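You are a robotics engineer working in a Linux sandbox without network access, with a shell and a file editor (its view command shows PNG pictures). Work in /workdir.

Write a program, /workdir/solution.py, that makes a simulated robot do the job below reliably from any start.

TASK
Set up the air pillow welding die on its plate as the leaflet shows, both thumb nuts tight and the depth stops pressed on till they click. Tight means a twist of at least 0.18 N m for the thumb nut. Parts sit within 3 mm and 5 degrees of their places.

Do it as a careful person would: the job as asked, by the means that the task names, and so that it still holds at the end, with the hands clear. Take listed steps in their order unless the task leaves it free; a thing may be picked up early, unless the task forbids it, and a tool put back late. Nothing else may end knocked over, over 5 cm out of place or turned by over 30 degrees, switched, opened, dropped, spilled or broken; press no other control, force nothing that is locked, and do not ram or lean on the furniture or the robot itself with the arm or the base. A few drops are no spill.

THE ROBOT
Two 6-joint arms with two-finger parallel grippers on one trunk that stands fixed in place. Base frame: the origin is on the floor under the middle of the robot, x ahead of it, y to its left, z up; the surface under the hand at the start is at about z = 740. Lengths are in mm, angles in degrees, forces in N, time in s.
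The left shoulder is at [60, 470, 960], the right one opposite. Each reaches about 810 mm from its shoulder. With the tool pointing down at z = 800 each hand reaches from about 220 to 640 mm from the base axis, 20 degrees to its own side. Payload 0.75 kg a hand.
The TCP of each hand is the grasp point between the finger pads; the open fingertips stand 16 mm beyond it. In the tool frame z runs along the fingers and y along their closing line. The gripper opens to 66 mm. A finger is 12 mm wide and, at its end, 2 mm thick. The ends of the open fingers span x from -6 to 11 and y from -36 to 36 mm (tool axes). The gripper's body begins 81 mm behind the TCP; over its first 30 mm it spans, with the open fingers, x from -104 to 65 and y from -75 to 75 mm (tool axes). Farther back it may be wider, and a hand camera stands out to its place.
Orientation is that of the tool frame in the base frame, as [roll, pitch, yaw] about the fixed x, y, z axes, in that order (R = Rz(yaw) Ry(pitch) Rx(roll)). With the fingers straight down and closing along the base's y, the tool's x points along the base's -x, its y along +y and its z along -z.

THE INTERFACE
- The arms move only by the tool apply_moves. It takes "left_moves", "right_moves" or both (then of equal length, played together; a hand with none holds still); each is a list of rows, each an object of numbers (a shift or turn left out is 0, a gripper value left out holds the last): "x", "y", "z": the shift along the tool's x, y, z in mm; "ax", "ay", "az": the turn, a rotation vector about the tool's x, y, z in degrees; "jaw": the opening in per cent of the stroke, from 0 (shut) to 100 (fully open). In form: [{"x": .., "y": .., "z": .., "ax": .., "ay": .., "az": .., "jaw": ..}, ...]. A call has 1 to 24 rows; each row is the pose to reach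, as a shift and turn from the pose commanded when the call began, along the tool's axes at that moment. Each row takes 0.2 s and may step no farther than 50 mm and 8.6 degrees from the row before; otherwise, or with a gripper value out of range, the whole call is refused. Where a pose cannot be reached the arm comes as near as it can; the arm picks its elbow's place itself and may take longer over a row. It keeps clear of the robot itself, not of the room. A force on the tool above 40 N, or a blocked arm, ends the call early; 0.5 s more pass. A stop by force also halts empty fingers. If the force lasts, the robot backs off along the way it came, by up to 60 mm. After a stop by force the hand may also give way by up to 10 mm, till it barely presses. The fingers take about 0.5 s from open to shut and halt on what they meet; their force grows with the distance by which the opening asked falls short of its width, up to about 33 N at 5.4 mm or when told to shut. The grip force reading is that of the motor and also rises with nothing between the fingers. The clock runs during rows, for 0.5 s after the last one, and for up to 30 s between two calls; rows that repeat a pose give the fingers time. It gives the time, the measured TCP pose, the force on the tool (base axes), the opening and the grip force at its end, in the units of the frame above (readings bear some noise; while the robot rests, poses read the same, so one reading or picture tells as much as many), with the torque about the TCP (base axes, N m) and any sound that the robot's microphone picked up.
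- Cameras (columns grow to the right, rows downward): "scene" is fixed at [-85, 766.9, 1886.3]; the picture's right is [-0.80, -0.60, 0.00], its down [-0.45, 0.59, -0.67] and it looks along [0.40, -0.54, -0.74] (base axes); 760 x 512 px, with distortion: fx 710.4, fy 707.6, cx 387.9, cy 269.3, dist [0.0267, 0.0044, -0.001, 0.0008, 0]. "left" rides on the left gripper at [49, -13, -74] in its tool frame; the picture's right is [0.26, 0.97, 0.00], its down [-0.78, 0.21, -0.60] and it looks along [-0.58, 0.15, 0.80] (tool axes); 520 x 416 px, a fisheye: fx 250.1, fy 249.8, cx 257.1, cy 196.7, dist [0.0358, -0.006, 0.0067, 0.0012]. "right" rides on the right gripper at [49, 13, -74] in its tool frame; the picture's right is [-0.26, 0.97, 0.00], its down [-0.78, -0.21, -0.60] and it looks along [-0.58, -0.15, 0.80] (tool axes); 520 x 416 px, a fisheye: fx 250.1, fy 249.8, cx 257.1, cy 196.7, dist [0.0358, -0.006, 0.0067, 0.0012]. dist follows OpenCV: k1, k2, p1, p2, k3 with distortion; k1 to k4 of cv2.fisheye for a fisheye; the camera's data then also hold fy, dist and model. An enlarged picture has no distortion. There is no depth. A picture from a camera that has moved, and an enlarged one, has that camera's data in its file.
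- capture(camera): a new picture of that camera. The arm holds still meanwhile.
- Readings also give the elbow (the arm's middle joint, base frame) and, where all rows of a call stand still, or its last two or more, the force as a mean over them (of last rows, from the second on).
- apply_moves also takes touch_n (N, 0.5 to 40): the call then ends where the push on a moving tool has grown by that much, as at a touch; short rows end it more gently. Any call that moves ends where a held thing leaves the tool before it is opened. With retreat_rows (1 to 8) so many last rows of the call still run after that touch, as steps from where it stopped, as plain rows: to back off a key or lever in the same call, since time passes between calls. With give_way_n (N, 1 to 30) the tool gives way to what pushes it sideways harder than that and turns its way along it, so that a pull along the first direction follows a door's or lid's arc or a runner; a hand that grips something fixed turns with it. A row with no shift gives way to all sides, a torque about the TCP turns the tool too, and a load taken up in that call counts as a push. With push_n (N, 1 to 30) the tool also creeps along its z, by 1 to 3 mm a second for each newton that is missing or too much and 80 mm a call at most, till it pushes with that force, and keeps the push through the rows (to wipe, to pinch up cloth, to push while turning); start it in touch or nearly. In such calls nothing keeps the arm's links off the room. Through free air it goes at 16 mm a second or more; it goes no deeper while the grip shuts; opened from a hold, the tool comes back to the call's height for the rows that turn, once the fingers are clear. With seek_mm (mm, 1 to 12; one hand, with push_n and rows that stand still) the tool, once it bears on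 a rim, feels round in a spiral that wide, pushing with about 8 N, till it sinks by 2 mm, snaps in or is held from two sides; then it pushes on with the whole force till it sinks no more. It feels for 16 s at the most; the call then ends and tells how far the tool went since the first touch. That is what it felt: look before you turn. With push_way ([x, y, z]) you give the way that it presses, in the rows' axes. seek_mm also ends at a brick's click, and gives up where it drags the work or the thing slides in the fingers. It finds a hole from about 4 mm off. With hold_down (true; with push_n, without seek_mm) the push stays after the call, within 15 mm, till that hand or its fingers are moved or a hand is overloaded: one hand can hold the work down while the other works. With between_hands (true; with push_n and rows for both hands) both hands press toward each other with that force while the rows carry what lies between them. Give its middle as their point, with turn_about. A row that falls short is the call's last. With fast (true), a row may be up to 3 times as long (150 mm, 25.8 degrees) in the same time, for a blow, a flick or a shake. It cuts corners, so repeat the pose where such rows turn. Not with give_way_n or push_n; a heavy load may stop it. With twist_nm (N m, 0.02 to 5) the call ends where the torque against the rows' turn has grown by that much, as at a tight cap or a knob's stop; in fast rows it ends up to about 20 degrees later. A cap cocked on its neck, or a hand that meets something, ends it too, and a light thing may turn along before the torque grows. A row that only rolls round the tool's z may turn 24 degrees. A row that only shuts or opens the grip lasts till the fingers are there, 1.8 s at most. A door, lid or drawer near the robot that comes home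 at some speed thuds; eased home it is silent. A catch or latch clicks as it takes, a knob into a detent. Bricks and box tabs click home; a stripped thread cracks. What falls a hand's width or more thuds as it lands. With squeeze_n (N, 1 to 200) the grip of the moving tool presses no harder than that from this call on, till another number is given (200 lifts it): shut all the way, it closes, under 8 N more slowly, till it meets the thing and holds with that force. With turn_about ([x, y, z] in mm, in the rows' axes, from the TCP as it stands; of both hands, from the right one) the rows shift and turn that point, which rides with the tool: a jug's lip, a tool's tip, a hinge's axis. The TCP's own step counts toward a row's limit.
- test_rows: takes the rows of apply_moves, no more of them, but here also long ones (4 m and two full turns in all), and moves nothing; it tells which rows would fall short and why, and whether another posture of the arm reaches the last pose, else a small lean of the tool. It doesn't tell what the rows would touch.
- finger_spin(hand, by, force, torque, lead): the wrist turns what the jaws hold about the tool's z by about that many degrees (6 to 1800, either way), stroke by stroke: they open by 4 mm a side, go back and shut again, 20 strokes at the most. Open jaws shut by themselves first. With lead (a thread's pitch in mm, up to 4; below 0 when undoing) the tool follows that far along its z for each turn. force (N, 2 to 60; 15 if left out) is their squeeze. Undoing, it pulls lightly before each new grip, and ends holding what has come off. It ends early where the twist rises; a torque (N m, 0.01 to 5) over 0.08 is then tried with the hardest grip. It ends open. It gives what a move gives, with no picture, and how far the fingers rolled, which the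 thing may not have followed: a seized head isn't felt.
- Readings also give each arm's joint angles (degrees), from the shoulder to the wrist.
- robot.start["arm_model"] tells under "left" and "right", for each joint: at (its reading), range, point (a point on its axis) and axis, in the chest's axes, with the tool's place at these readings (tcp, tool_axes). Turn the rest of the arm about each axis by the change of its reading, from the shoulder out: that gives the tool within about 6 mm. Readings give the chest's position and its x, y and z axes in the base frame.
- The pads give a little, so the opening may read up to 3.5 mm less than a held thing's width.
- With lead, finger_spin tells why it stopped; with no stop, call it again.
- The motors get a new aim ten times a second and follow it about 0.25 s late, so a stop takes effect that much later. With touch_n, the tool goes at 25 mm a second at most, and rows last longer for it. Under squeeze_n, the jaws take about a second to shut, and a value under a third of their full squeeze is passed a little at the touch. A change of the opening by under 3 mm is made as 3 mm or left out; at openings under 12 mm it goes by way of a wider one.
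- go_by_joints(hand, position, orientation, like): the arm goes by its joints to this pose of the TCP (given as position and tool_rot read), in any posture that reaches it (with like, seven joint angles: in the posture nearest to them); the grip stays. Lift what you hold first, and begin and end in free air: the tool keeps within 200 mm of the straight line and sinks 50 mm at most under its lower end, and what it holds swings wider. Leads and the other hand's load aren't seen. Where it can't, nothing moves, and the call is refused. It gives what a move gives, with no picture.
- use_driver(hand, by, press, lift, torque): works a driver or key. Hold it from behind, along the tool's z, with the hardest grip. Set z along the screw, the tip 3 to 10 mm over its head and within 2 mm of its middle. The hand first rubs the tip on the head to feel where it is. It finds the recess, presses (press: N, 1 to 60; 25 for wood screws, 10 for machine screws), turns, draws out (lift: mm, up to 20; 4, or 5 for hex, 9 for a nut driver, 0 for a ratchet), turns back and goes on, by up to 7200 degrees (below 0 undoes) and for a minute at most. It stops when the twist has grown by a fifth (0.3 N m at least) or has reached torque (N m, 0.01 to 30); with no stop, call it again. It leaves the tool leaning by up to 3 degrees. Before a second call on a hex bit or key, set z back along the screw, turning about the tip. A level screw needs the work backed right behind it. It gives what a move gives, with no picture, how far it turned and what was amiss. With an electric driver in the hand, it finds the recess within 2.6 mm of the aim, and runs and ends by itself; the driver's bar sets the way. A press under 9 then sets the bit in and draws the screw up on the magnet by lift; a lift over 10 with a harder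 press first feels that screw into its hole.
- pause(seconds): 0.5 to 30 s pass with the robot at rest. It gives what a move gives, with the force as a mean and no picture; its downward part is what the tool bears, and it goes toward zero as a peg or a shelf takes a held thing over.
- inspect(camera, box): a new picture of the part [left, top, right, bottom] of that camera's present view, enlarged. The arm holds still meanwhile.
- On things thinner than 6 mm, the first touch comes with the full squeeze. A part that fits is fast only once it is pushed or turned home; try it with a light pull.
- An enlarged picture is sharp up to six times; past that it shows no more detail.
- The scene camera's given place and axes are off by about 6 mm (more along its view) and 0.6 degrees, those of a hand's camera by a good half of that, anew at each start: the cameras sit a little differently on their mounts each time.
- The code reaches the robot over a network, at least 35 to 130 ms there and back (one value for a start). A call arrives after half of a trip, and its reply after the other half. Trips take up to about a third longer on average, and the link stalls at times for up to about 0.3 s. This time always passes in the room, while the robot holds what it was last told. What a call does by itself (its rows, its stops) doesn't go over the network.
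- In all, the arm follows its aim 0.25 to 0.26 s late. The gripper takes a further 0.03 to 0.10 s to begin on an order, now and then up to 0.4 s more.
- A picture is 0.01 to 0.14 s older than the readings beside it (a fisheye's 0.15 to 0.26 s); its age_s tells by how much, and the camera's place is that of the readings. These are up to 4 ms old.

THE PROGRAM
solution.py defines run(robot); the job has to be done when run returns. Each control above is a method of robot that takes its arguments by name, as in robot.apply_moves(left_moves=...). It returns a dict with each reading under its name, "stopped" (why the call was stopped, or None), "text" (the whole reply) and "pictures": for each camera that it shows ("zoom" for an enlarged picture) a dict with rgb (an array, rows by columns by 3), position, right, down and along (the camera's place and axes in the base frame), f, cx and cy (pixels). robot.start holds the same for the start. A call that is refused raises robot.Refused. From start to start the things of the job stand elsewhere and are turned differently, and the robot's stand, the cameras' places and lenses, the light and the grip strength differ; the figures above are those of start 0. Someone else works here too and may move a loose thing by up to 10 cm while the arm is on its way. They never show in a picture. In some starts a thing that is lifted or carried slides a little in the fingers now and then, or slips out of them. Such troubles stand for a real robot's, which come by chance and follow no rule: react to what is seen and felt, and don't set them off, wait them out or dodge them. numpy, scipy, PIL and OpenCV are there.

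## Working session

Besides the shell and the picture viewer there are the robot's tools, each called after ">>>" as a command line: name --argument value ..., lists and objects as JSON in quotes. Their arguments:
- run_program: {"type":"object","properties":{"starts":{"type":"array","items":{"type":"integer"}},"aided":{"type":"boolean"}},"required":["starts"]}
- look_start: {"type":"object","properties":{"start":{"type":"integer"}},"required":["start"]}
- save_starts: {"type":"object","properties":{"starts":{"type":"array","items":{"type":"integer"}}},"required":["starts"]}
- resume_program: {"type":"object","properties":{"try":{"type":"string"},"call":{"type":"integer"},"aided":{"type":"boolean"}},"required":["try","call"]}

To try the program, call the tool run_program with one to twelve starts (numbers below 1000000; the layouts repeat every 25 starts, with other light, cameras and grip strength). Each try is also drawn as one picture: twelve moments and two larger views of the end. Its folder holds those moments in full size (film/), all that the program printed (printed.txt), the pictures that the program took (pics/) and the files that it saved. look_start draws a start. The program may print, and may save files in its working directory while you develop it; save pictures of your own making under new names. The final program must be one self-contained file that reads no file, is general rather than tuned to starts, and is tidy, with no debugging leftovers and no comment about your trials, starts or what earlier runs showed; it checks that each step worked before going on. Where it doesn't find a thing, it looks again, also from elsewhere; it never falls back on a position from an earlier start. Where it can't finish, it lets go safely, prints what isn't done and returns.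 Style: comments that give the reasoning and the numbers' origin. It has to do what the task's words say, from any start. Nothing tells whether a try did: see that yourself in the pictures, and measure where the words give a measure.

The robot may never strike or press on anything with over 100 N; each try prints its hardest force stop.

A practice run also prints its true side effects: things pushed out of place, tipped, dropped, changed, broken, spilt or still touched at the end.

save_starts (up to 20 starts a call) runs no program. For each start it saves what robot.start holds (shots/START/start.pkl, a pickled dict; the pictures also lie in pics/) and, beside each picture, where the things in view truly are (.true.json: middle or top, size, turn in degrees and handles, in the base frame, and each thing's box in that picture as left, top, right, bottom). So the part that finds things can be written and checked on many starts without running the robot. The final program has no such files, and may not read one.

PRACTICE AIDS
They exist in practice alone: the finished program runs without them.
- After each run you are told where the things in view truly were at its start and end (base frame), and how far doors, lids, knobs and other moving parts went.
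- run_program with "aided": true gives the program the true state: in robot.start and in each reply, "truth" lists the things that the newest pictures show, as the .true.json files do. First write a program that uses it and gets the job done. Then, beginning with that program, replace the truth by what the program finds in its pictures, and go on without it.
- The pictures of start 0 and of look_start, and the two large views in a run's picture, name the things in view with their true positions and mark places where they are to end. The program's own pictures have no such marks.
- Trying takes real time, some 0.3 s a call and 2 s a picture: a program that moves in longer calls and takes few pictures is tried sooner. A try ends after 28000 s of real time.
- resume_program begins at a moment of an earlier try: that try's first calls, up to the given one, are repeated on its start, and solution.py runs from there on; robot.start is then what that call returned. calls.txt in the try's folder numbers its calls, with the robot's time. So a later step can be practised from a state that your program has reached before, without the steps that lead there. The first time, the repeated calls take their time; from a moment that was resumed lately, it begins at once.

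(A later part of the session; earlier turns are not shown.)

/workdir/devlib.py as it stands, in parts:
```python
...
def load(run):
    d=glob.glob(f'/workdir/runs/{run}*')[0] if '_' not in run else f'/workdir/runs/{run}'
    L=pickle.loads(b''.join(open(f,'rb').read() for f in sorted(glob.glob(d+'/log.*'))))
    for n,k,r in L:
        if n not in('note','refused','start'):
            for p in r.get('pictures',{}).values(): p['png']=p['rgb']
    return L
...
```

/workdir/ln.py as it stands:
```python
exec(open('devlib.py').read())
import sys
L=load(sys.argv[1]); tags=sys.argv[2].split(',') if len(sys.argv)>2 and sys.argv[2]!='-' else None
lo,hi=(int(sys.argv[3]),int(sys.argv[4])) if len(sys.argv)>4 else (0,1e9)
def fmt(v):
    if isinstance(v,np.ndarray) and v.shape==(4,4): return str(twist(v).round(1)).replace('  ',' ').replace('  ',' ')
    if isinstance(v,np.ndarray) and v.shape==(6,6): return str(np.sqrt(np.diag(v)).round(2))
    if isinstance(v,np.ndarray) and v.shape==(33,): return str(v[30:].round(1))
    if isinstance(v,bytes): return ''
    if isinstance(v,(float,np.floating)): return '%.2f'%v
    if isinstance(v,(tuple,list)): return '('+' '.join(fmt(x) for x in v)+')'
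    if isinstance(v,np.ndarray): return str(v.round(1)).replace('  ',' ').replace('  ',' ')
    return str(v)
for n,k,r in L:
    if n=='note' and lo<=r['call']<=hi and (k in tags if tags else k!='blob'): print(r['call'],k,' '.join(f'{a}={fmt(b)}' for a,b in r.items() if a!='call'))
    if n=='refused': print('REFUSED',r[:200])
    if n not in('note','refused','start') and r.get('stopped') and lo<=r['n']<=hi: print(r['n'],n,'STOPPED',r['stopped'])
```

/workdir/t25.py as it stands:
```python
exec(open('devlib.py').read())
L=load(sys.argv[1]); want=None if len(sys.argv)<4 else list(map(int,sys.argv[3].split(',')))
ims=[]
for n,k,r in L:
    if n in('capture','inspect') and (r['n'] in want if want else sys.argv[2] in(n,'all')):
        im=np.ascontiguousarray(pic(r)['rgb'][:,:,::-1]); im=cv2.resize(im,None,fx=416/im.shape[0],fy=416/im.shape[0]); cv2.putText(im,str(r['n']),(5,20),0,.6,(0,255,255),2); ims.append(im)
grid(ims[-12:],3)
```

>>> run_program --starts '[100,104,107,109,110,111,113,114,116,117,118,119]'

```text
start 100: the program ran to its end; ended at 1347 s after 1146 calls; force stops 0; side effects: none; picture: runs/046_start100/film.png
truly, at the start (base frame, mm): die plate middle [555.0, 0.0, 759.0], turned -90.0 degrees; corner rule middle [470.0, 357.0, 757.0], turned -83.0 degrees; corner rule middle [578.0, 342.0, 757.0], turned -13.0 degrees; corner rule middle [389.0, -290.0, 757.0], turned -99.0 degrees; corner rule middle [526.0, -422.0, 757.0], turned 62.0 degrees; long rule middle [526.0, 221.0, 757.0], turned -5.0 degrees; short rule middle [466.0, -229.0, 757.0], turned -1.0 degrees; clamp bar middle [513.0, -283.0, 745.0], turned -97.0 degrees; long rule middle [569.0, 277.0, 757.0], turned -4.0 degrees; short rule middle [639.0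, -233.0, 757.0], turned 1.0 degrees; clamp bar middle [527.0, -368.0, 745.0], turned -86.0 degrees; valve ring middle [663.0, 440.0, 753.0], turned -81.0 degrees; quilting button middle [394.0, 428.0, 753.0], turned -82.0 degrees; quilting button middle [745.0, 223.0, 753.0], turned -77.0 degrees; quilting button middle [656.0, -323.0, 753.0], turned -120.0 degrees; thumb nut middle [741.0, 272.0, 747.0], turned -87.0 degrees
truly, at the end (base frame, mm): die plate middle [360.0, 1.0, 759.0], turned -89.0 degrees; corner rule middle [292.0, 121.0, 767.0], turned 91.0 degrees; corner rule middle [424.0, 123.0, 767.0], turned 1.0 degrees; corner rule middle [295.0, -121.0, 767.0], turned -179.0 degrees; corner rule middle [428.0, -120.0, 767.0], turned -89.0 degrees; long rule middle [435.0, 2.0, 767.0], turned 91.0 degrees; short rule middle [361.0, -130.0, 767.0], turned 1.0 degrees; clamp bar middle [361.0, -54.0, 763.0], turned -89.0 degrees; long rule middle [284.0, 1.0, 767.0], turned -89.0 degrees; short rule middle [358.0, 131.0, 767.0], turned 1.0 degrees; clamp bar middle [360.0, 56.0, 763.0], turned -89.0 degrees; valve ring middle [332.0, 100.0, 771.0], turned -6.0 degrees; quilting button middle [360.0, 1.0, 771.0], turned -140.0 degrees; quilting button middle [318.0, 0.0, 771.0], turned 17.0 degrees; quilting button middle [402.0, 2.0, 771.0], turned -123.0 degrees; thumb nut middle [359.0, 56.0, 775.0], turned -27.0 degrees
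The die is set up.

start 104: the program ran to its end; ended at 1549 s after 1282 calls; force stops 0; side effects: none; picture: runs/046_start104/film.png
truly, at the start (base frame, mm): die plate middle [555.0, 0.0, 759.0], turned -90.0 degrees; corner rule middle [389.0, 305.0, 757.0], turned -83.0 degrees; corner rule middle [481.0, 351.0, 757.0], turned 10.0 degrees; corner rule middle [465.0, -430.0, 757.0], turned -77.0 degrees; corner rule middle [522.0, -428.0, 757.0], turned 102.0 degrees; long rule middle [556.0, 219.0, 757.0], turned -1.0 degrees; short rule middle [370.0, -106.0, 757.0], turned -19.0 degrees; clamp bar middle [460.0, -255.0, 745.0], turned -80.0 degrees; long rule middle [566.0, 280.0, 757.0], turned 15.0 degrees; short rule middle [724.0, -210.0, 757.0], turned -7.0 degrees; clamp bar middle [492.0, -351.0, 745.0], turned -79.0 degrees; valve ring middle [595.0, 453.0, 753.0], turned -88.0 degrees; quilting button middle [431.0, 426.0, 753.0], turned -100.0 degrees; quilting button middle [705.0, 156.0, 753.0], turned -62.0 degrees; quilting button middle [648.0, -230.0, 753.0], turned -93.0 degrees; thumb nut middle [731.0, 287.0, 747.0], turned -91.0 degrees
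truly, at the end (base frame, mm): die plate middle [359.0, -7.0, 759.0], turned -91.0 degrees; corner rule middle [427.0, 113.0, 767.0], turned -1.0 degrees; corner rule middle [295.0, 116.0, 767.0], turned 89.0 degrees; corner rule middle [422.0, -130.0, 767.0], turned -91.0 degrees; corner rule middle [290.0, -127.0, 767.0], turned 179.0 degrees; long rule middle [283.0, -5.0, 767.0], turned -91.0 degrees; short rule middle [360.0, 123.0, 767.0], turned 179.0 degrees; clamp bar middle [357.0, -63.0, 763.0], turned 89.0 degrees; long rule middle [433.0, -7.0, 767.0], turned -91.0 degrees; short rule middle [356.0, -137.0, 767.0], turned 179.0 degrees; clamp bar middle [359.0, 47.0, 763.0], turned -91.0 degrees; valve ring middle [334.0, 93.0, 771.0], turned -116.0 degrees; quilting button middle [359.0, -7.0, 771.0], turned -115.0 degrees; quilting button middle [317.0, -6.0, 771.0], turned 33.0 degrees; quilting button middle [400.0, -8.0, 771.0], turned -133.0 degrees; thumb nut middle [360.0, 48.0, 775.0], turned -30.0 degrees
Trouble: a short has slipped out of the fingers.
The die is set up.

start 107: the program ran to its end; ended at 1399 s after 1175 calls; force stops 0; side effects: none; picture: runs/046_start107/film.png
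truly, at the start (base frame, mm): die plate middle [555.0, 0.0, 759.0], turned -90.0 degrees; corner rule middle [430.0, 360.0, 757.0], turned -71.0 degrees; corner rule middle [514.0, 365.0, 757.0], turned -3.0 degrees; corner rule middle [383.0, -406.0, 757.0], turned -109.0 degrees; corner rule middle [644.0, -427.0, 757.0], turned 111.0 degrees; long rule middle [499.0, 242.0, 757.0], turned -5.0 degrees; short rule middle [398.0, -228.0, 757.0], turned -23.0 degrees; clamp bar middle [505.0, -281.0, 745.0], turned -92.0 degrees; long rule middle [573.0, 302.0, 757.0], turned 3.0 degrees; short rule middle [604.0, -205.0, 757.0], turned 7.0 degrees; clamp bar middle [448.0, -345.0, 745.0], turned -88.0 degrees; valve ring middle [626.0, 428.0, 753.0], turned -122.0 degrees; quilting button middle [346.0, 277.0, 753.0], turned -76.0 degrees; quilting button middle [647.0, 224.0, 753.0], turned -128.0 degrees; quilting button middle [657.0, -335.0, 753.0], turned -68.0 degrees; thumb nut middle [728.0, 279.0, 747.0], turned -64.0 degrees
truly, at the end (base frame, mm): die plate middle [359.0, -3.0, 759.0], turned -90.0 degrees; corner rule middle [426.0, 118.0, 767.0], turned 0.0 degrees; corner rule middle [293.0, 118.0, 767.0], turned 90.0 degrees; corner rule middle [292.0, -124.0, 767.0], turned 180.0 degrees; corner rule middle [425.0, -125.0, 767.0], turned -90.0 degrees; long rule middle [434.0, -2.0, 767.0], turned 90.0 degrees; short rule middle [359.0, 127.0, 767.0], turned 180.0 degrees; clamp bar middle [358.0, -59.0, 763.0], turned 90.0 degrees; long rule middle [284.0, -2.0, 767.0], turned -90.0 degrees; short rule middle [357.0, -134.0, 767.0], turned 0.0 degrees; clamp bar middle [359.0, 51.0, 763.0], turned -90.0 degrees; valve ring middle [333.0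, 96.0, 771.0], turned 43.0 degrees; quilting button middle [359.0, -3.0, 771.0], turned -179.0 degrees; quilting button middle [317.0, -3.0, 771.0], turned 67.0 degrees; quilting button middle [401.0, -4.0, 771.0], turned -103.0 degrees; thumb nut middle [359.0, 52.0, 775.0], turned -11.0 degrees
Trouble: the fingers have missed a corner.
The die is set up.

start 109: the program ran to its end; ended at 1734 s after 1499 calls; force stops 0; side effects: none; picture: runs/046_start109/film.png
truly, at the start (base frame, mm): die plate middle [555.0, 0.0, 759.0], turned -90.0 degrees; corner rule middle [420.0, 366.0, 757.0], turned -110.0 degrees; corner rule middle [564.0, 333.0, 757.0], turned 1.0 degrees; corner rule middle [388.0, -270.0, 757.0], turned -112.0 degrees; corner rule middle [530.0, -443.0, 757.0], turned 112.0 degrees; long rule middle [473.0, 223.0, 757.0], turned -13.0 degrees; short rule middle [443.0, -210.0, 757.0], turned -6.0 degrees; clamp bar middle [506.0, -296.0, 745.0], turned -89.0 degrees; long rule middle [552.0, 280.0, 757.0], turned 0.0 degrees; short rule middle [666.0, -244.0, 757.0], turned 7.0 degrees; clamp bar middle [499.0, -370.0, 745.0], turned -107.0 degrees; valve ring middle [554.0, 438.0, 753.0], turned -88.0 degrees; quilting button middle [469.0, 323.0, 753.0], turned -84.0 degrees; quilting button middle [698.0, 217.0, 753.0], turned -123.0 degrees; quilting button middle [546.0, -222.0, 753.0], turned -90.0 degrees; thumb nut middle [629.0, 331.0, 747.0], turned -120.0 degrees
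truly, at the end (base frame, mm): die plate middle [378.0, -8.0, 759.0], turned -97.0 degrees; corner rule middle [459.0, 104.0, 767.0], turned -7.0 degrees; corner rule middle [327.0, 121.0, 767.0], turned 83.0 degrees; corner rule middle [297.0, -119.0, 767.0], turned 173.0 degrees; corner rule middle [428.0, -136.0, 767.0], turned -97.0 degrees; long rule middle [452.0, -16.0, 767.0], turned 83.0 degrees; short rule middle [393.0, 122.0, 767.0], turned 173.0 degrees; clamp bar middle [384.0, 46.0, 763.0], turned 83.0 degrees; long rule middle [303.0, 3.0, 767.0], turned -97.0 degrees; short rule middle [361.0, -137.0, 767.0], turned 173.0 degrees; clamp bar middle [371.0, -63.0, 763.0], turned 83.0 degrees; valve ring middle [365.0, 93.0, 771.0], turned -56.0 degrees; quilting button middle [420.0, -13.0, 771.0], turned 22.0 degrees; quilting button middle [336.0, -2.0, 771.0], turned 94.0 degrees; quilting button middle [378.0, -8.0, 771.0], turned 36.0 degrees; thumb nut middle [385.0, 47.0, 775.0], turned 55.0 degrees
Trouble: the plate has not followed the hands.
Trouble: the plate has not followed the hands.
Trouble: a ring is not where it was.
The die is set up.

start 110: the program ran to its end; ended at 1326 s after 1108 calls; force stops 0; side effects: none; picture: runs/046_start110/film.png
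truly, at the start (base frame, mm): die plate middle [555.0, 0.0, 759.0], turned -90.0 degrees; corner rule middle [453.0, 346.0, 757.0], turned -106.0 degrees; corner rule middle [543.0, 356.0, 757.0], turned -15.0 degrees; corner rule middle [366.0, -298.0, 757.0], turned -72.0 degrees; corner rule middle [583.0, -409.0, 757.0], turned 82.0 degrees; long rule middle [468.0, 252.0, 757.0], turned 0.0 degrees; short rule middle [410.0, -200.0, 757.0], turned -1.0 degrees; clamp bar middle [542.0, -274.0, 745.0], turned -88.0 degrees; long rule middle [535.0, 291.0, 757.0], turned -4.0 degrees; short rule middle [568.0, -211.0, 757.0], turned -12.0 degrees; clamp bar middle [538.0, -314.0, 745.0], turned -90.0 degrees; valve ring middle [542.0, 429.0, 753.0], turned -62.0 degrees; quilting button middle [391.0, 303.0, 753.0], turned -76.0 degrees; quilting button middle [725.0, 216.0, 753.0], turned -89.0 degrees; quilting button middle [758.0, -252.0, 753.0], turned -96.0 degrees; thumb nut middle [704.0, 275.0, 747.0], turned -80.0 degrees
truly, at the end (base frame, mm): die plate middle [354.0, -2.0, 759.0], turned -89.0 degrees; corner rule middle [418.0, 121.0, 767.0], turned 1.0 degrees; corner rule middle [285.0, 119.0, 767.0], turned 91.0 degrees; corner rule middle [290.0, -124.0, 767.0], turned -179.0 degrees; corner rule middle [422.0, -122.0, 767.0], turned -89.0 degrees; long rule middle [279.0, -1.0, 767.0], turned -89.0 degrees; short rule middle [352.0, 129.0, 767.0], turned -179.0 degrees; clamp bar middle [355.0, -57.0, 763.0], turned -89.0 degrees; long rule middle [429.0, 0.0, 767.0], turned 91.0 degrees; short rule middle [355.0, -132.0, 767.0], turned -179.0 degrees; clamp bar middle [353.0, 53.0, 763.0], turned -89.0 degrees; valve ring middle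 [326.0, 97.0, 771.0], turned -99.0 degrees; quilting button middle [354.0, -1.0, 771.0], turned -145.0 degrees; quilting button middle [396.0, -1.0, 771.0], turned 72.0 degrees; quilting button middle [312.0, -2.0, 771.0], turned 86.0 degrees; thumb nut middle [353.0, 53.0, 775.0], turned -19.0 degrees
The die is set up.

start 111: the program ran to its end; ended at 1275 s after 1097 calls; force stops 0; side effects: none; picture: runs/046_start111/film.png
truly, at the start (base frame, mm): die plate middle [555.0, 0.0, 759.0], turned -90.0 degrees; corner rule middle [485.0, 366.0, 757.0], turned -74.0 degrees; corner rule middle [557.0, 344.0, 757.0], turned -3.0 degrees; corner rule middle [398.0, -353.0, 757.0], turned -100.0 degrees; corner rule middle [498.0, -429.0, 757.0], turned 102.0 degrees; long rule middle [557.0, 218.0, 757.0], turned -1.0 degrees; short rule middle [504.0, -207.0, 757.0], turned 0.0 degrees; clamp bar middle [448.0, -261.0, 745.0], turned -81.0 degrees; long rule middle [503.0, 296.0, 757.0], turned 2.0 degrees; short rule middle [664.0, -235.0, 757.0], turned 15.0 degrees; clamp bar middle [512.0, -335.0, 745.0], turned -86.0 degrees; valve ring middle [565.0, 413.0, 753.0], turned -74.0 degrees; quilting button middle [382.0, 389.0, 753.0], turned -68.0 degrees; quilting button middle [748.0, 224.0, 753.0], turned -109.0 degrees; quilting button middle [634.0, -303.0, 753.0], turned -115.0 degrees; thumb nut middle [765.0, 302.0, 747.0], turned -92.0 degrees
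truly, at the end (base frame, mm): die plate middle [353.0, 1.0, 759.0], turned -89.0 degrees; corner rule middle [285.0, 122.0, 767.0], turned 91.0 degrees; corner rule middle [418.0, 123.0, 767.0], turned 1.0 degrees; corner rule middle [420.0, -120.0, 767.0], turned -89.0 degrees; corner rule middle [288.0, -121.0, 767.0], turned -179.0 degrees; long rule middle [277.0, 2.0, 767.0], turned -89.0 degrees; short rule middle [353.0, -129.0, 767.0], turned 0.0 degrees; clamp bar middle [353.0, -54.0, 763.0], turned -89.0 degrees; long rule middle [428.0, 3.0, 767.0], turned 91.0 degrees; short rule middle [350.0, 132.0, 767.0], turned 1.0 degrees; clamp bar middle [352.0, 57.0, 763.0], turned -90.0 degrees; valve ring middle [325.0, 100.0, 771.0], turned -48.0 degrees; quilting button middle [353.0, 1.0, 771.0], turned -169.0 degrees; quilting button middle [311.0, 1.0, 771.0], turned -88.0 degrees; quilting button middle [395.0, 2.0, 771.0], turned -114.0 degrees; thumb nut middle [352.0, 56.0, 775.0], turned 117.0 degrees
The die is set up.

start 113: the program ran to its end; ended at 1551 s after 1254 calls; force stops 0; side effects: none; picture: runs/046_start113/film.png
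truly, at the start (base frame, mm): die plate middle [555.0, 0.0, 759.0], turned -90.0 degrees; corner rule middle [396.0, 361.0, 757.0], turned -86.0 degrees; corner rule middle [553.0, 345.0, 757.0], turned 4.0 degrees; corner rule middle [400.0, -280.0, 757.0], turned -93.0 degrees; corner rule middle [504.0, -416.0, 757.0], turned 58.0 degrees; long rule middle [541.0, 204.0, 757.0], turned 1.0 degrees; short rule middle [380.0, -205.0, 757.0], turned -28.0 degrees; clamp bar middle [520.0, -281.0, 745.0], turned -89.0 degrees; long rule middle [519.0, 297.0, 757.0], turned -2.0 degrees; short rule middle [548.0, -224.0, 757.0], turned -11.0 degrees; clamp bar middle [488.0, -361.0, 745.0], turned -93.0 degrees; valve ring middle [630.0, 431.0, 753.0], turned -75.0 degrees; quilting button middle [413.0, 412.0, 753.0], turned -61.0 degrees; quilting button middle [676.0, 242.0, 753.0], turned -90.0 degrees; quilting button middle [735.0, -201.0, 753.0], turned -105.0 degrees; thumb nut middle [661.0, 301.0, 747.0], turned -51.0 degrees
truly, at the end (base frame, mm): die plate middle [362.0, 3.0, 759.0], turned -89.0 degrees; corner rule middle [294.0, 123.0, 767.0], turned 91.0 degrees; corner rule middle [426.0, 125.0, 767.0], turned 1.0 degrees; corner rule middle [297.0, -119.0, 767.0], turned -179.0 degrees; corner rule middle [429.0, -118.0, 767.0], turned -89.0 degrees; long rule middle [286.0, 3.0, 767.0], turned -89.0 degrees; short rule middle [360.0, 133.0, 767.0], turned 1.0 degrees; clamp bar middle [360.0, 57.0, 763.0], turned 91.0 degrees; long rule middle [436.0, 5.0, 767.0], turned 91.0 degrees; short rule middle [362.0, -127.0, 767.0], turned 1.0 degrees; clamp bar middle [362.0, -53.0, 763.0], turned 91.0 degrees; valve ring middle [334.0, 102.0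, 771.0], turned 86.0 degrees; quilting button middle [362.0, 3.0, 771.0], turned 28.0 degrees; quilting button middle [403.0, 3.0, 771.0], turned -45.0 degrees; quilting button middle [320.0, 2.0, 771.0], turned 61.0 degrees; thumb nut middle [361.0, 58.0, 775.0], turned 123.0 degrees
Trouble: a corner is not where it was.
The die is set up.

start 114: the program ran to its end; ended at 1305 s after 1097 calls; force stops 0; side effects: none; picture: runs/046_start114/film.png
truly, at the start (base frame, mm): die plate middle [555.0, 0.0, 759.0], turned -90.0 degrees; corner rule middle [409.0, 373.0, 757.0], turned -63.0 degrees; corner rule middle [496.0, 347.0, 757.0], turned 17.0 degrees; corner rule middle [395.0, -375.0, 757.0], turned -118.0 degrees; corner rule middle [475.0, -399.0, 757.0], turned 122.0 degrees; long rule middle [535.0, 220.0, 757.0], turned 6.0 degrees; short rule middle [514.0, -238.0, 757.0], turned -9.0 degrees; clamp bar middle [534.0, -293.0, 745.0], turned -89.0 degrees; long rule middle [500.0, 302.0, 757.0], turned 0.0 degrees; short rule middle [680.0, -216.0, 757.0], turned -14.0 degrees; clamp bar middle [561.0, -337.0, 745.0], turned -89.0 degrees; valve ring middle [625.0, 438.0, 753.0], turned -60.0 degrees; quilting button middle [546.0, 434.0, 753.0], turned -91.0 degrees; quilting button middle [710.0, 213.0, 753.0], turned -110.0 degrees; quilting button middle [755.0, -283.0, 753.0], turned -107.0 degrees; thumb nut middle [646.0, 325.0, 747.0], turned -72.0 degrees
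truly, at the end (base frame, mm): die plate middle [354.0, -1.0, 759.0], turned -89.0 degrees; corner rule middle [286.0, 119.0, 767.0], turned 91.0 degrees; corner rule middle [419.0, 121.0, 767.0], turned 1.0 degrees; corner rule middle [288.0, -123.0, 767.0], turned -179.0 degrees; corner rule middle [421.0, -122.0, 767.0], turned -89.0 degrees; long rule middle [278.0, -1.0, 767.0], turned -89.0 degrees; short rule middle [352.0, 129.0, 767.0], turned 0.0 degrees; clamp bar middle [354.0, -57.0, 763.0], turned -89.0 degrees; long rule middle [428.0, 1.0, 767.0], turned 91.0 degrees; short rule middle [353.0, -132.0, 767.0], turned -179.0 degrees; clamp bar middle [353.0, 53.0, 763.0], turned -89.0 degrees; valve ring middle [327.0, 98.0, 771.0], turned -28.0 degrees; quilting button middle [354.0, -1.0, 771.0], turned -146.0 degrees; quilting button middle [395.0, 0.0, 771.0], turned -99.0 degrees; quilting button middle [312.0, -2.0, 771.0], turned 69.0 degrees; thumb nut middle [353.0, 54.0, 775.0], turned 23.0 degrees
The die is set up.

start 116: the program ran to its end; ended at 1317 s after 1115 calls; force stops 0; side effects: none; picture: runs/046_start116/film.png
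truly, at the start (base frame, mm): die plate middle [555.0, 0.0, 759.0], turned -90.0 degrees; corner rule middle [454.0, 358.0, 757.0], turned -82.0 degrees; corner rule middle [515.0, 362.0, 757.0], turned -18.0 degrees; corner rule middle [393.0, -415.0, 757.0], turned -73.0 degrees; corner rule middle [508.0, -410.0, 757.0], turned 61.0 degrees; long rule middle [463.0, 227.0, 757.0], turned -13.0 degrees; short rule middle [370.0, -160.0, 757.0], turned -37.0 degrees; clamp bar middle [529.0, -296.0, 745.0], turned -92.0 degrees; long rule middle [545.0, 297.0, 757.0], turned 6.0 degrees; short rule middle [528.0, -230.0, 757.0], turned -21.0 degrees; clamp bar middle [422.0, -352.0, 745.0], turned -94.0 degrees; valve ring middle [606.0, 422.0, 753.0], turned -111.0 degrees; quilting button middle [490.0, 443.0, 753.0], turned -57.0 degrees; quilting button middle [667.0, 248.0, 753.0], turned -73.0 degrees; quilting button middle [642.0, -223.0, 753.0], turned -59.0 degrees; thumb nut middle [707.0, 250.0, 747.0], turned -89.0 degrees
truly, at the end (base frame, mm): die plate middle [354.0, 0.0, 759.0], turned -90.0 degrees; corner rule middle [419.0, 122.0, 767.0], turned 0.0 degrees; corner rule middle [287.0, 121.0, 767.0], turned 90.0 degrees; corner rule middle [288.0, -122.0, 767.0], turned -180.0 degrees; corner rule middle [420.0, -121.0, 767.0], turned -90.0 degrees; long rule middle [428.0, 1.0, 767.0], turned 90.0 degrees; short rule middle [353.0, -130.0, 767.0], turned 0.0 degrees; clamp bar middle [353.0, 55.0, 763.0], turned -90.0 degrees; long rule middle [278.0, -1.0, 767.0], turned -90.0 degrees; short rule middle [353.0, 130.0, 767.0], turned 0.0 degrees; clamp bar middle [353.0, -55.0, 763.0], turned -90.0 degrees; valve ring middle [327.0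, 99.0, 771.0], turned 61.0 degrees; quilting button middle [353.0, 0.0, 771.0], turned -115.0 degrees; quilting button middle [311.0, 0.0, 771.0], turned 147.0 degrees; quilting button middle [396.0, 0.0, 771.0], turned -93.0 degrees; thumb nut middle [353.0, 55.0, 775.0], turned 95.0 degrees
The die is set up.

start 117: the program ran to its end; ended at 1305 s after 1121 calls; force stops 0; side effects: none; picture: runs/046_start117/film.png
truly, at the start (base frame, mm): die plate middle [555.0, 0.0, 759.0], turned -90.0 degrees; corner rule middle [362.0, 255.0, 757.0], turned -65.0 degrees; corner rule middle [480.0, 338.0, 757.0], turned -4.0 degrees; corner rule middle [429.0, -390.0, 757.0], turned -112.0 degrees; corner rule middle [496.0, -433.0, 757.0], turned 116.0 degrees; long rule middle [540.0, 238.0, 757.0], turned 4.0 degrees; short rule middle [484.0, -218.0, 757.0], turned 3.0 degrees; clamp bar middle [459.0, -277.0, 745.0], turned -87.0 degrees; long rule middle [540.0, 292.0, 757.0], turned -2.0 degrees; short rule middle [611.0, -234.0, 757.0], turned 14.0 degrees; clamp bar middle [493.0, -324.0, 745.0], turned -90.0 degrees; valve ring middle [422.0, 361.0, 753.0], turned -59.0 degrees; quilting button middle [509.0, 463.0, 753.0], turned -116.0 degrees; quilting button middle [673.0, 214.0, 753.0], turned -70.0 degrees; quilting button middle [686.0, -191.0, 753.0], turned -84.0 degrees; thumb nut middle [736.0, 302.0, 747.0], turned -105.0 degrees
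truly, at the end (base frame, mm): die plate middle [360.0, 4.0, 759.0], turned -89.0 degrees; corner rule middle [425.0, 126.0, 767.0], turned 1.0 degrees; corner rule middle [292.0, 125.0, 767.0], turned 91.0 degrees; corner rule middle [428.0, -116.0, 767.0], turned -89.0 degrees; corner rule middle [291.0, -117.0, 772.0], turned 179.0 degrees; long rule middle [285.0, 4.0, 767.0], turned -89.0 degrees; short rule middle [361.0, -126.0, 767.0], turned 1.0 degrees; clamp bar middle [361.0, -51.0, 763.0], turned 91.0 degrees; long rule middle [435.0, 6.0, 767.0], turned 91.0 degrees; short rule middle [358.0, 135.0, 767.0], turned 1.0 degrees; clamp bar middle [359.0, 59.0, 763.0], turned 91.0 degrees; valve ring middle [333.0, 103.0, 771.0], turned 5.0 degrees; quilting button middle [360.0, 5.0, 771.0], turned -115.0 degrees; quilting button middle [402.0, 5.0, 771.0], turned -30.0 degrees; quilting button middle [318.0, 3.0, 771.0], turned 56.0 degrees; thumb nut middle [360.0, 59.0, 775.0], turned 111.0 degrees
The die is set up.

start 118: the program ran to its end; ended at 1574 s after 1308 calls; force stops 0; side effects: none; picture: runs/046_start118/film.png
truly, at the start (base frame, mm): die plate middle [555.0, 0.0, 759.0], turned -90.0 degrees; corner rule middle [383.0, 362.0, 757.0], turned -117.0 degrees; corner rule middle [545.0, 358.0, 757.0], turned 8.0 degrees; corner rule middle [408.0, -390.0, 757.0], turned -76.0 degrees; corner rule middle [553.0, -417.0, 757.0], turned 108.0 degrees; long rule middle [478.0, 217.0, 757.0], turned 10.0 degrees; short rule middle [455.0, -224.0, 757.0], turned 1.0 degrees; clamp bar middle [507.0, -270.0, 745.0], turned -83.0 degrees; long rule middle [533.0, 282.0, 757.0], turned 0.0 degrees; short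 rule middle [673.0, -226.0, 757.0], turned 9.0 degrees; clamp bar middle [519.0, -360.0, 745.0], turned -87.0 degrees; valve ring middle [646.0, 455.0, 753.0], turned -126.0 degrees; quilting button middle [447.0, 379.0, 753.0], turned -87.0 degrees; quilting button middle [687.0, 134.0, 753.0], turned -77.0 degrees; quilting button middle [552.0, -199.0, 753.0], turned -92.0 degrees; thumb nut middle [703.0, 261.0, 747.0], turned -76.0 degrees
truly, at the end (base frame, mm): die plate middle [356.0, -3.0, 759.0], turned -90.0 degrees; corner rule middle [291.0, 119.0, 767.0], turned 90.0 degrees; corner rule middle [424.0, 118.0, 767.0], turned -1.0 degrees; corner rule middle [422.0, -125.0, 767.0], turned -90.0 degrees; corner rule middle [289.0, -124.0, 767.0], turned 180.0 degrees; long rule middle [281.0, -3.0, 767.0], turned 90.0 degrees; short rule middle [358.0, 127.0, 767.0], turned 0.0 degrees; clamp bar middle [356.0, -58.0, 763.0], turned -90.0 degrees; long rule middle [431.0, -2.0, 767.0], turned 90.0 degrees; short rule middle [355.0, -133.0, 767.0], turned 0.0 degrees; clamp bar middle [357.0, 52.0, 763.0], turned 89.0 degrees; valve ring middle [331.0, 97.0, 771.0], turned -36.0 degrees; quilting button middle [356.0, -3.0, 771.0], turned 139.0 degrees; quilting button middle [314.0, -3.0, 771.0], turned 68.0 degrees; quilting button middle [398.0, -3.0, 771.0], turned -139.0 degrees; thumb nut middle [357.0, 52.0, 775.0], turned -21.0 degrees
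Trouble: a button has slipped out of the fingers.
Trouble: a nut is not where it was.
The die is set up.

start 119: the program ran to its end; ended at 1434 s after 1239 calls; force stops 0; side effects: none; picture: runs/046_start119/film.png
truly, at the start (base frame, mm): die plate middle [555.0, 0.0, 759.0], turned -90.0 degrees; corner rule middle [406.0, 359.0, 757.0], turned -101.0 degrees; corner rule middle [491.0, 364.0, 757.0], turned 13.0 degrees; corner rule middle [453.0, -435.0, 757.0], turned -88.0 degrees; corner rule middle [513.0, -401.0, 757.0], turned 114.0 degrees; long rule middle [437.0, 228.0, 757.0], turned -15.0 degrees; short rule middle [389.0, -215.0, 757.0], turned -6.0 degrees; clamp bar middle [510.0, -258.0, 745.0], turned -88.0 degrees; long rule middle [487.0, 294.0, 757.0], turned -5.0 degrees; short rule middle [666.0, -233.0, 757.0], turned -20.0 degrees; clamp bar middle [495.0, -312.0, 745.0], turned -96.0 degrees; valve ring middle [472.0, 456.0, 753.0], turned -95.0 degrees; quilting button middle [347.0, 404.0, 753.0], turned -98.0 degrees; quilting button middle [686.0, 160.0, 753.0], turned -88.0 degrees; quilting button middle [674.0, -336.0, 753.0], turned -72.0 degrees; thumb nut middle [599.0, 237.0, 747.0], turned -96.0 degrees
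truly, at the end (base frame, mm): die plate middle [364.0, 3.0, 759.0], turned -89.0 degrees; corner rule middle [429.0, 125.0, 767.0], turned 1.0 degrees; corner rule middle [297.0, 123.0, 767.0], turned 91.0 degrees; corner rule middle [432.0, -118.0, 767.0], turned -89.0 degrees; corner rule middle [299.0, -119.0, 767.0], turned -179.0 degrees; long rule middle [289.0, 3.0, 767.0], turned -89.0 degrees; short rule middle [363.0, 133.0, 767.0], turned -179.0 degrees; clamp bar middle [363.0, 57.0, 763.0], turned -89.0 degrees; long rule middle [439.0, 3.0, 767.0], turned 90.0 degrees; short rule middle [366.0, -128.0, 767.0], turned -180.0 degrees; clamp bar middle [364.0, -53.0, 763.0], turned -89.0 degrees; valve ring middle [337.0, 102.0, 771.0], turned -136.0 degrees; quilting button middle [364.0, 3.0, 771.0], turned 170.0 degrees; quilting button middle [322.0, 3.0, 771.0], turned 125.0 degrees; quilting button middle [406.0, 3.0, 771.0], turned -102.0 degrees; thumb nut middle [364.0, 58.0, 775.0], turned 0.0 degrees
Trouble: a corner has slipped out of the fingers.
Trouble: a bar has slipped out of the fingers.
The die is set up.
```

```bash
cd /workdir && python ln.py 046_start117 plan,load,lined,lower,seat,trouble 250 720 | cut -c1-250 | sed 's/cov=.*width/width/' | grep -v "^ "
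```

```text
306 plan kind=corner cost=0.22 hand=left tilt=0 skew=0 T=[363.8 250.7 740.3 -0. 0. -66.2] end=[424. 121.7 750. 0. 0. 0.2]
319 load kind=corner d=[ 0.3 0.3 -0.2 -0.8 0.6 3. ] share=0.86 count=279 width=6.30
327 load kind=corner d=[-0. 0.4 0.2 0.7 -0.1 -0.1] share=0.81 count=271 width=6.30
329 lined d=[-0. -0.5 -0.7 -0.1 -0.2 -0.2]
330 lower kind=corner p=[ 0.4 0.6 -0.1 -0. 0.3 0. ] high=-0.12 force=(-1.60 0.90 6.50)
338 seat kind=corner error=[ 0.6 1.1 1.9 -0.4 -1.4 -0.3] share=0.84 count=191
338 plan kind=corner cost=0.18 hand=left tilt=0 skew=0 T=[482.6 334.9 740. 0. -0. -3.4] end=[291.9 121.3 750. 0. 0. 90.2]
350 load kind=corner d=[ 0.6 -0.1 -0.2 -0.7 0.7 1.8] share=0.85 count=274 width=6.30
358 load kind=corner d=[ 0.1 0.2 0.1 0.5 -0.4 -0.2] share=0.78 count=256 width=6.30
358 lined d=[ 0.4 0.7 1.7 0.7 -0.4 -0.1]
359 lower kind=corner p=[ 0.4 0.7 0.6 0.1 -0. 0.1] high=0.60 force=(-3.60 5.00 6.40)
367 seat kind=corner error=[ 0.7 0.4 1.7 -1.4 -1.1 -0.4] share=0.59 count=130
367 plan kind=corner cost=0.13 hand=right tilt=0 skew=0 T=[ 489.7 -439.2 740.  0. -0. 114.6] end=[ 292.9 -120.7 750. -0. -0. -179.8]
380 load kind=corner d=[ 0.9 0.9 0.1 0.6 -0.4 -2.6] share=0.77 count=229 width=6.30
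388 load kind=corner d=[ 0.2 -1. -6.1 -0.6 0.9 0. ] share=0.72 count=208 width=6.30
390 lined d=[ 1. 0.5 -0.2 0.1 -0.1 0.1]
391 lower kind=corner p=[ 1.7 1.1 2.9 -0.1 -0.1 0.3] high=2.86 force=(-4.70 -6.70 13.10)
399 seat kind=corner error=[-1.6 1. 1.9 2.7 -0.5 2.1] share=0.45 count=119
399 plan kind=corner cost=0.21 hand=right tilt=0 skew=0 T=[ 422.3 -395.4 740.  0.  0. -113.2] end=[ 424.8 -120.2 750.  0.  0. -89.8]
411 load kind=corner d=[ 0.2 0.1 -0.1 -0.5 0.5 -0.1] share=0.92 count=273 width=6.30
419 load kind=corner d=[ 1.1 0.1 1.1 1.7 -1.7 -0. ] share=0.76 count=222 width=6.30
425 lined d=[-1.1 0.2 1.1 0.1 0.3 0.1]
426 lower kind=corner p=[ 0.2 -0.2 1.5 -0.3 -0.1 0. ] high=1.48 force=(3.10 4.30 8.90)
434 seat kind=corner error=[0.3 0.5 2.7 2.2 0.1 0.2] share=0.76 count=206
434 plan kind=long cost=0.73 hand=left tilt=-8 skew=0 T=[542. 286.9 740. -0. -0.1 177.9] end=[433.3 0.9 750. 0. 0. 90.2]
449 load kind=long d=[-0. 0. -0. 0.2 -0. 0.4] share=0.61 count=146 width=5.70
458 load kind=long d=[-0. 0.2 0. -0. 0. -0.1] share=0.76 count=171 width=5.70
458 lined d=[ 0.5 0.3 1.5 -0.1 -0.1 -0. ]
459 lower kind=long p=[ 0.9 1.2 18.7 -0.1 0.1 -0.1] high=-0.33 force=(2.20 -5.00 -1.80)
462 lined d=[-0.1 -0.2 0.4 -0.1 0.1 0.4]
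463 lower kind=long p=[-0.2 -0.5 2.4 0.5 -0.2 0.1] high=2.43 force=(-11.00 12.10 3.30)
471 seat kind=long error=[ 0. -0.1 3.2 -2.9 0.2 0.1] share=0.74 count=246
471 plan kind=long cost=0.31 hand=left tilt=0 skew=0 T=[542. 233.1 740. 0. -0. 3.7] end=[283.5 0. 750. 0. 0. -89.8]
487 load kind=long d=[-0. 0.2 -0. 0. -0. 0.1] share=0.75 count=167 width=5.70
495 load kind=long d=[ 0. -0.2 0. -0. -0. 0. ] share=0.84 count=179 width=5.70
495 lined d=[-0.7 -0.5 1.6 -0.1 0. 0.1]
496 lower kind=long p=[ 0.5 0.2 17.8 0.1 -0. -0.1] high=-1.18 force=(-2.20 4.20 -1.40)
498 lined d=[ 0.5 -1. 0.3 -0.2 -0.1 0. ]
499 lower kind=long p=[ 1.3 0.5 1.5 -0. -0.2 -0. ] high=1.52 force=(-4.80 13.10 4.30)
507 seat kind=long error=[ 0.1 -0.1 3.5 -2.2 -0.4 -0. ] share=0.88 count=367
507 plan kind=short cost=14.37 hand=right tilt=32 skew=0 T=[ 607.8 -241. 740. -0.  0. 13. ] end=[520. 0. 740. 0. 0. 90.]
522 load kind=short d=[-0.6 -0.1 -0.3 -0.1 -0.1 0.3] share=0.85 count=217 width=5.50
531 plan kind=short cost=5.96 hand=left tilt=-32 skew=0 T=[519.1 -0.1 740. 0. 0. 90. ] end=[357.8 130.2 750. 0. 0. 0.2]
544 load kind=short d=[ 0.1 0.1 -0. -0. 0. 0. ] share=0.76 count=228 width=5.50
554 load kind=short d=[-0.1 0.2 0. 0.6 0. 0.1] share=0.74 count=256 width=5.50
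560 lined d=[ 0.1 0.8 -0.2 -0. 0.3 0.3]
561 lower kind=short p=[ 0.6 0.3 18.3 0.1 0. 0. ] high=-0.68 force=(3.10 -2.10 0.90)
562 lined d=[ 0.6 -0.1 0.5 0.2 -0.4 0.2]
563 lower kind=short p=[-1. 1.1 0.4 -0.1 0.1 0. ] high=0.41 force=(-8.70 7.70 4.70)
571 seat kind=short error=[ 0.3 0.6 4.2 -2.3 0.1 -0. ] share=0.99 count=355
571 plan kind=short cost=0.28 hand=right tilt=0 skew=0 T=[ 480.6 -223.5 740. -0. -0.  2.7] end=[ 358.9 -129.7 750.  0.  0.  0.2]
588 load kind=short d=[-0.5 -0.1 -0. -0.1 -0. -0.1] share=0.75 count=186 width=5.50
596 load kind=short d=[ 0.1 0.3 0. 0. 0.1 -0.1] share=0.70 count=173 width=5.50
596 lined d=[-0.1 0.1 1.9 -0. 0.4 0. ]
597 lower kind=short p=[ 1.1 1.2 17.7 0.5 -0.4 0.2] high=-1.28 force=(-7.20 -5.90 0.10)
601 lined d=[-0. 0.2 0.5 0.1 -0.2 0.1]
602 lower kind=short p=[ 2.2 0.2 0.3 0.1 -0.2 0.3] high=0.32 force=(-7.50 -5.50 5.70)
610 seat kind=short error=[-0.5 -1.4 0.3 0.9 -0.1 -0. ] share=0.67 count=297
610 plan kind=ring cost=0.55 hand=left tilt=0 skew=0 T=[424.9 356.8 740. 0. 0. 90.4] end=[332. 99.3 758. 0. 0. -69.8]
625 load kind=ring d=[-0.8 -0.1 0.1 -0.1 0.5 0.3] share=0.86 count=403 width=28.30
633 load kind=ring d=[-0. -0.1 0.1 -0.2 -0.1 -0. ] share=0.79 count=371 width=28.30
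633 lined d=[-0.4 0.1 1.4 -0.3 0.3 -0. ]
634 lower kind=ring p=[-0.5 0.8 1.2 -0.1 -0.3 -0.1] high=1.20 force=(-2.30 3.90 7.50)
642 seat kind=ring error=[-0.4 -0. 0.8 -0.3 0.4 0.3] share=0.98 count=367
642 plan kind=button cost=0.55 hand=left tilt=0 skew=0 T=[512.2 458.4 740. 0. -0. 46.6] end=[358.4 0.4 758. 0. 0. 30.2]
658 load kind=button d=[ 1.2 -0.2 0.1 -0.1 0.3 0.2] share=0.86 count=214 width=16.60
667 load kind=button d=[-0. -0. 0. -0. 0. 0.] share=0.76 count=192 width=16.60
669 lined d=[-0.4 0.2 0.9 -0.2 -0.1 -0.1]
670 lower kind=button p=[-0.5 0.1 1. -0.1 -0.3 -0. ] high=1.03 force=(-0.60 0.70 6.20)
678 seat kind=button error=[ 0.3 0.6 0.4 -0.3 0.6 0.3] share=0.98 count=205
678 plan kind=button cost=4.01 hand=left tilt=24 skew=0 T=[674.1 208.3 740. 0. 0. 85.4] end=[400.4 0.6 758. 0. 0. 20.2]
690 load kind=button d=[-1.7 -0.3 -0.1 -0.2 0. 0.4] share=0.78 count=183 width=16.80
698 load kind=button d=[ 0. -0.2 -0.1 0. 0.3 0.1] share=0.80 count=152 width=16.80
698 lined d=[ 0.1 -0.4 1.2 -0.1 0.2 0.4]
699 lower kind=button p=[-1.3 -0.6 1.3 -0.1 -0.2 -0.3] high=1.27 force=(-3.90 6.10 5.70)
707 seat kind=button error=[ 0.1 0.6 0.6 -0.4 1.3 0.2] share=0.94 count=154
707 plan kind=button cost=4.57 hand=right tilt=32 skew=0 T=[ 682.1 -199.6 740. -0.  0. 87.9] end=[316.5 0.2 758. 0. 0. 170.2]
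```

```bash
cd /workdir && python ln.py 046_start109 plan,drag,trouble,plate 60 520 | cut -c1-200 | sed 's/ x=\[.*//' | grep -v "^ " | awk '/drag/{n++; if(n%4) next} {print}' | head -90
```

```text
63 plate share=1.00 count=115
80 plate share=0.97 count=69
104 drag done=15.63 l=[-107.7 113.6 16.2] r=[-108.1 -114.1 12.5] w=(16.60 16.60) f=(14.90 11.90)
120 drag done=31.67 l=[-124.2 114. 16. ] r=[-123.7 -113.7 13.1] w=(16.60 16.60) f=(16.70 13.10)
136 drag done=49.25 l=[-141.2 118.3 16.8] r=[-141.2 -114. 13.6] w=(16.60 16.60) f=(15.20 11.50)
137 go_by_joints STOPPED stopped (left hand): the held thing left the tool; the commanded pose is now the measured one
152 drag done=61.24 l=[-156.4 115.2 12.8] r=[-153.2 -114.1 13.9] w=(0.00 16.60) f=(7.60 18.70)
168 drag done=67.83 l=[-167.4 116.5 12.5] r=[-159.8 -113.1 14.1] w=(0.00 16.70) f=(6.70 21.60)
184 drag done=92.16 l=[-186. 116.5 12.4] r=[-184.1 -110.1 14.1] w=(0.00 17.60) f=(5.80 17.00)
200 drag done=108.84 l=[-209.7 116.9 11.5] r=[-200.8 -110.3 15. ] w=(0.00 18.00) f=(6.50 21.20)
216 drag done=126.24 l=[-224.7 117.1 12. ] r=[-218.2 -113.5 14.6] w=(0.00 18.40) f=(6.10 18.70)
232 drag done=132.65 l=[-230.4 116.6 12.4] r=[-224.6 -111.6 14.2] w=(0.00 18.70) f=(4.90 20.80)
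248 drag done=163.47 l=[-263.3 115.8 12.3] r=[-255.4 -108.5 13.1] w=(0.00 19.40) f=(2.70 18.60)
264 drag done=178.89 l=[-281.1 118.1 11.7] r=[-270.8 -110.3 13.5] w=(0.00 19.60) f=(4.10 18.10)
281 plate share=0.00 count=0
282 plate share=1.00 count=76
282 trouble text=the plate has not followed the hands
287 plate share=0.94 count=224
289 plate share=0.99 count=168
291 plate share=0.99 count=175
317 plate share=0.98 count=174
319 plate share=0.96 count=185
321 plate share=1.00 count=196
344 plan kind=short cost=68.43 hand=right tilt=0 skew=0 T=[ 433.4 -226.8 740.  0.1 0.4 165.3] end=[ 320. -360. 740. -0.2 0.1 -45. ]
385 plate share=0.98 count=115
396 plate share=1.00 count=71
416 drag done=1.12 l=[-108.5 112.8 11.1] r=[ -95.2 -118.6 11.6] w=(16.60 16.60) f=(8.90 -5.90)
432 drag done=0.93 l=[-109.2 113.1 11.2] r=[ -95. -118.6 11.4] w=(16.60 16.60) f=(5.70 -16.80)
448 drag done=-0.62 l=[-108.5 114.1 12. ] r=[ -92.2 -116.8 11.6] w=(16.60 16.60) f=(-6.10 -0.40)
461 plate share=0.32 count=33
462 plate share=0.99 count=78
462 trouble text=the plate has not followed the hands
467 plate share=0.99 count=222
469 plate share=1.00 count=186
471 plate share=0.99 count=186
497 plate share=0.98 count=182
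499 plate share=0.96 count=193
501 plate share=1.00 count=198
```

```bash
cd /workdir && python - <<'E'
exec(open('devlib.py').read())
L=load('046_start117')
print([(r['n'],n) for n,k,r in L if n in('capture','inspect') and 385<r['n']<615])
E
python t25.py 046_start117 all 387,388,398,399,433,486,494,506,507,595,609,610
```

```text
[(387, 'capture'), (388, 'inspect'), (398, 'capture'), (399, 'inspect'), (402, 'capture'), (410, 'capture'), (411, 'inspect'), (415, 'capture'), (418, 'capture'), (419, 'inspect'), (433, 'capture'), (434, 'inspect'), (438, 'capture'), (448, 'capture'), (449, 'inspect'), (454, 'capture'), (457, 'capture'), (458, 'inspect'), (470, 'capture'), (471, 'inspect'), (474, 'capture'), (486, 'capture'), (487, 'inspect'), (491, 'capture'), (494, 'capture'), (495, 'inspect'), (506, 'capture'), (507, 'inspect'), (511, 'capture'), (521, 'capture'), (522, 'inspect'), (535, 'capture'), (543, 'capture'), (544, 'inspect'), (550, 'capture'), (553, 'capture'), (554, 'inspect'), (570, 'capture'), (571, 'inspect'), (575, 'capture'), (587, 'capture'), (588, 'inspect'), (592, 'capture'), (595, 'capture'), (596, 'inspect'), (609, 'capture'), (610, 'inspect'), (614, 'capture')]
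```

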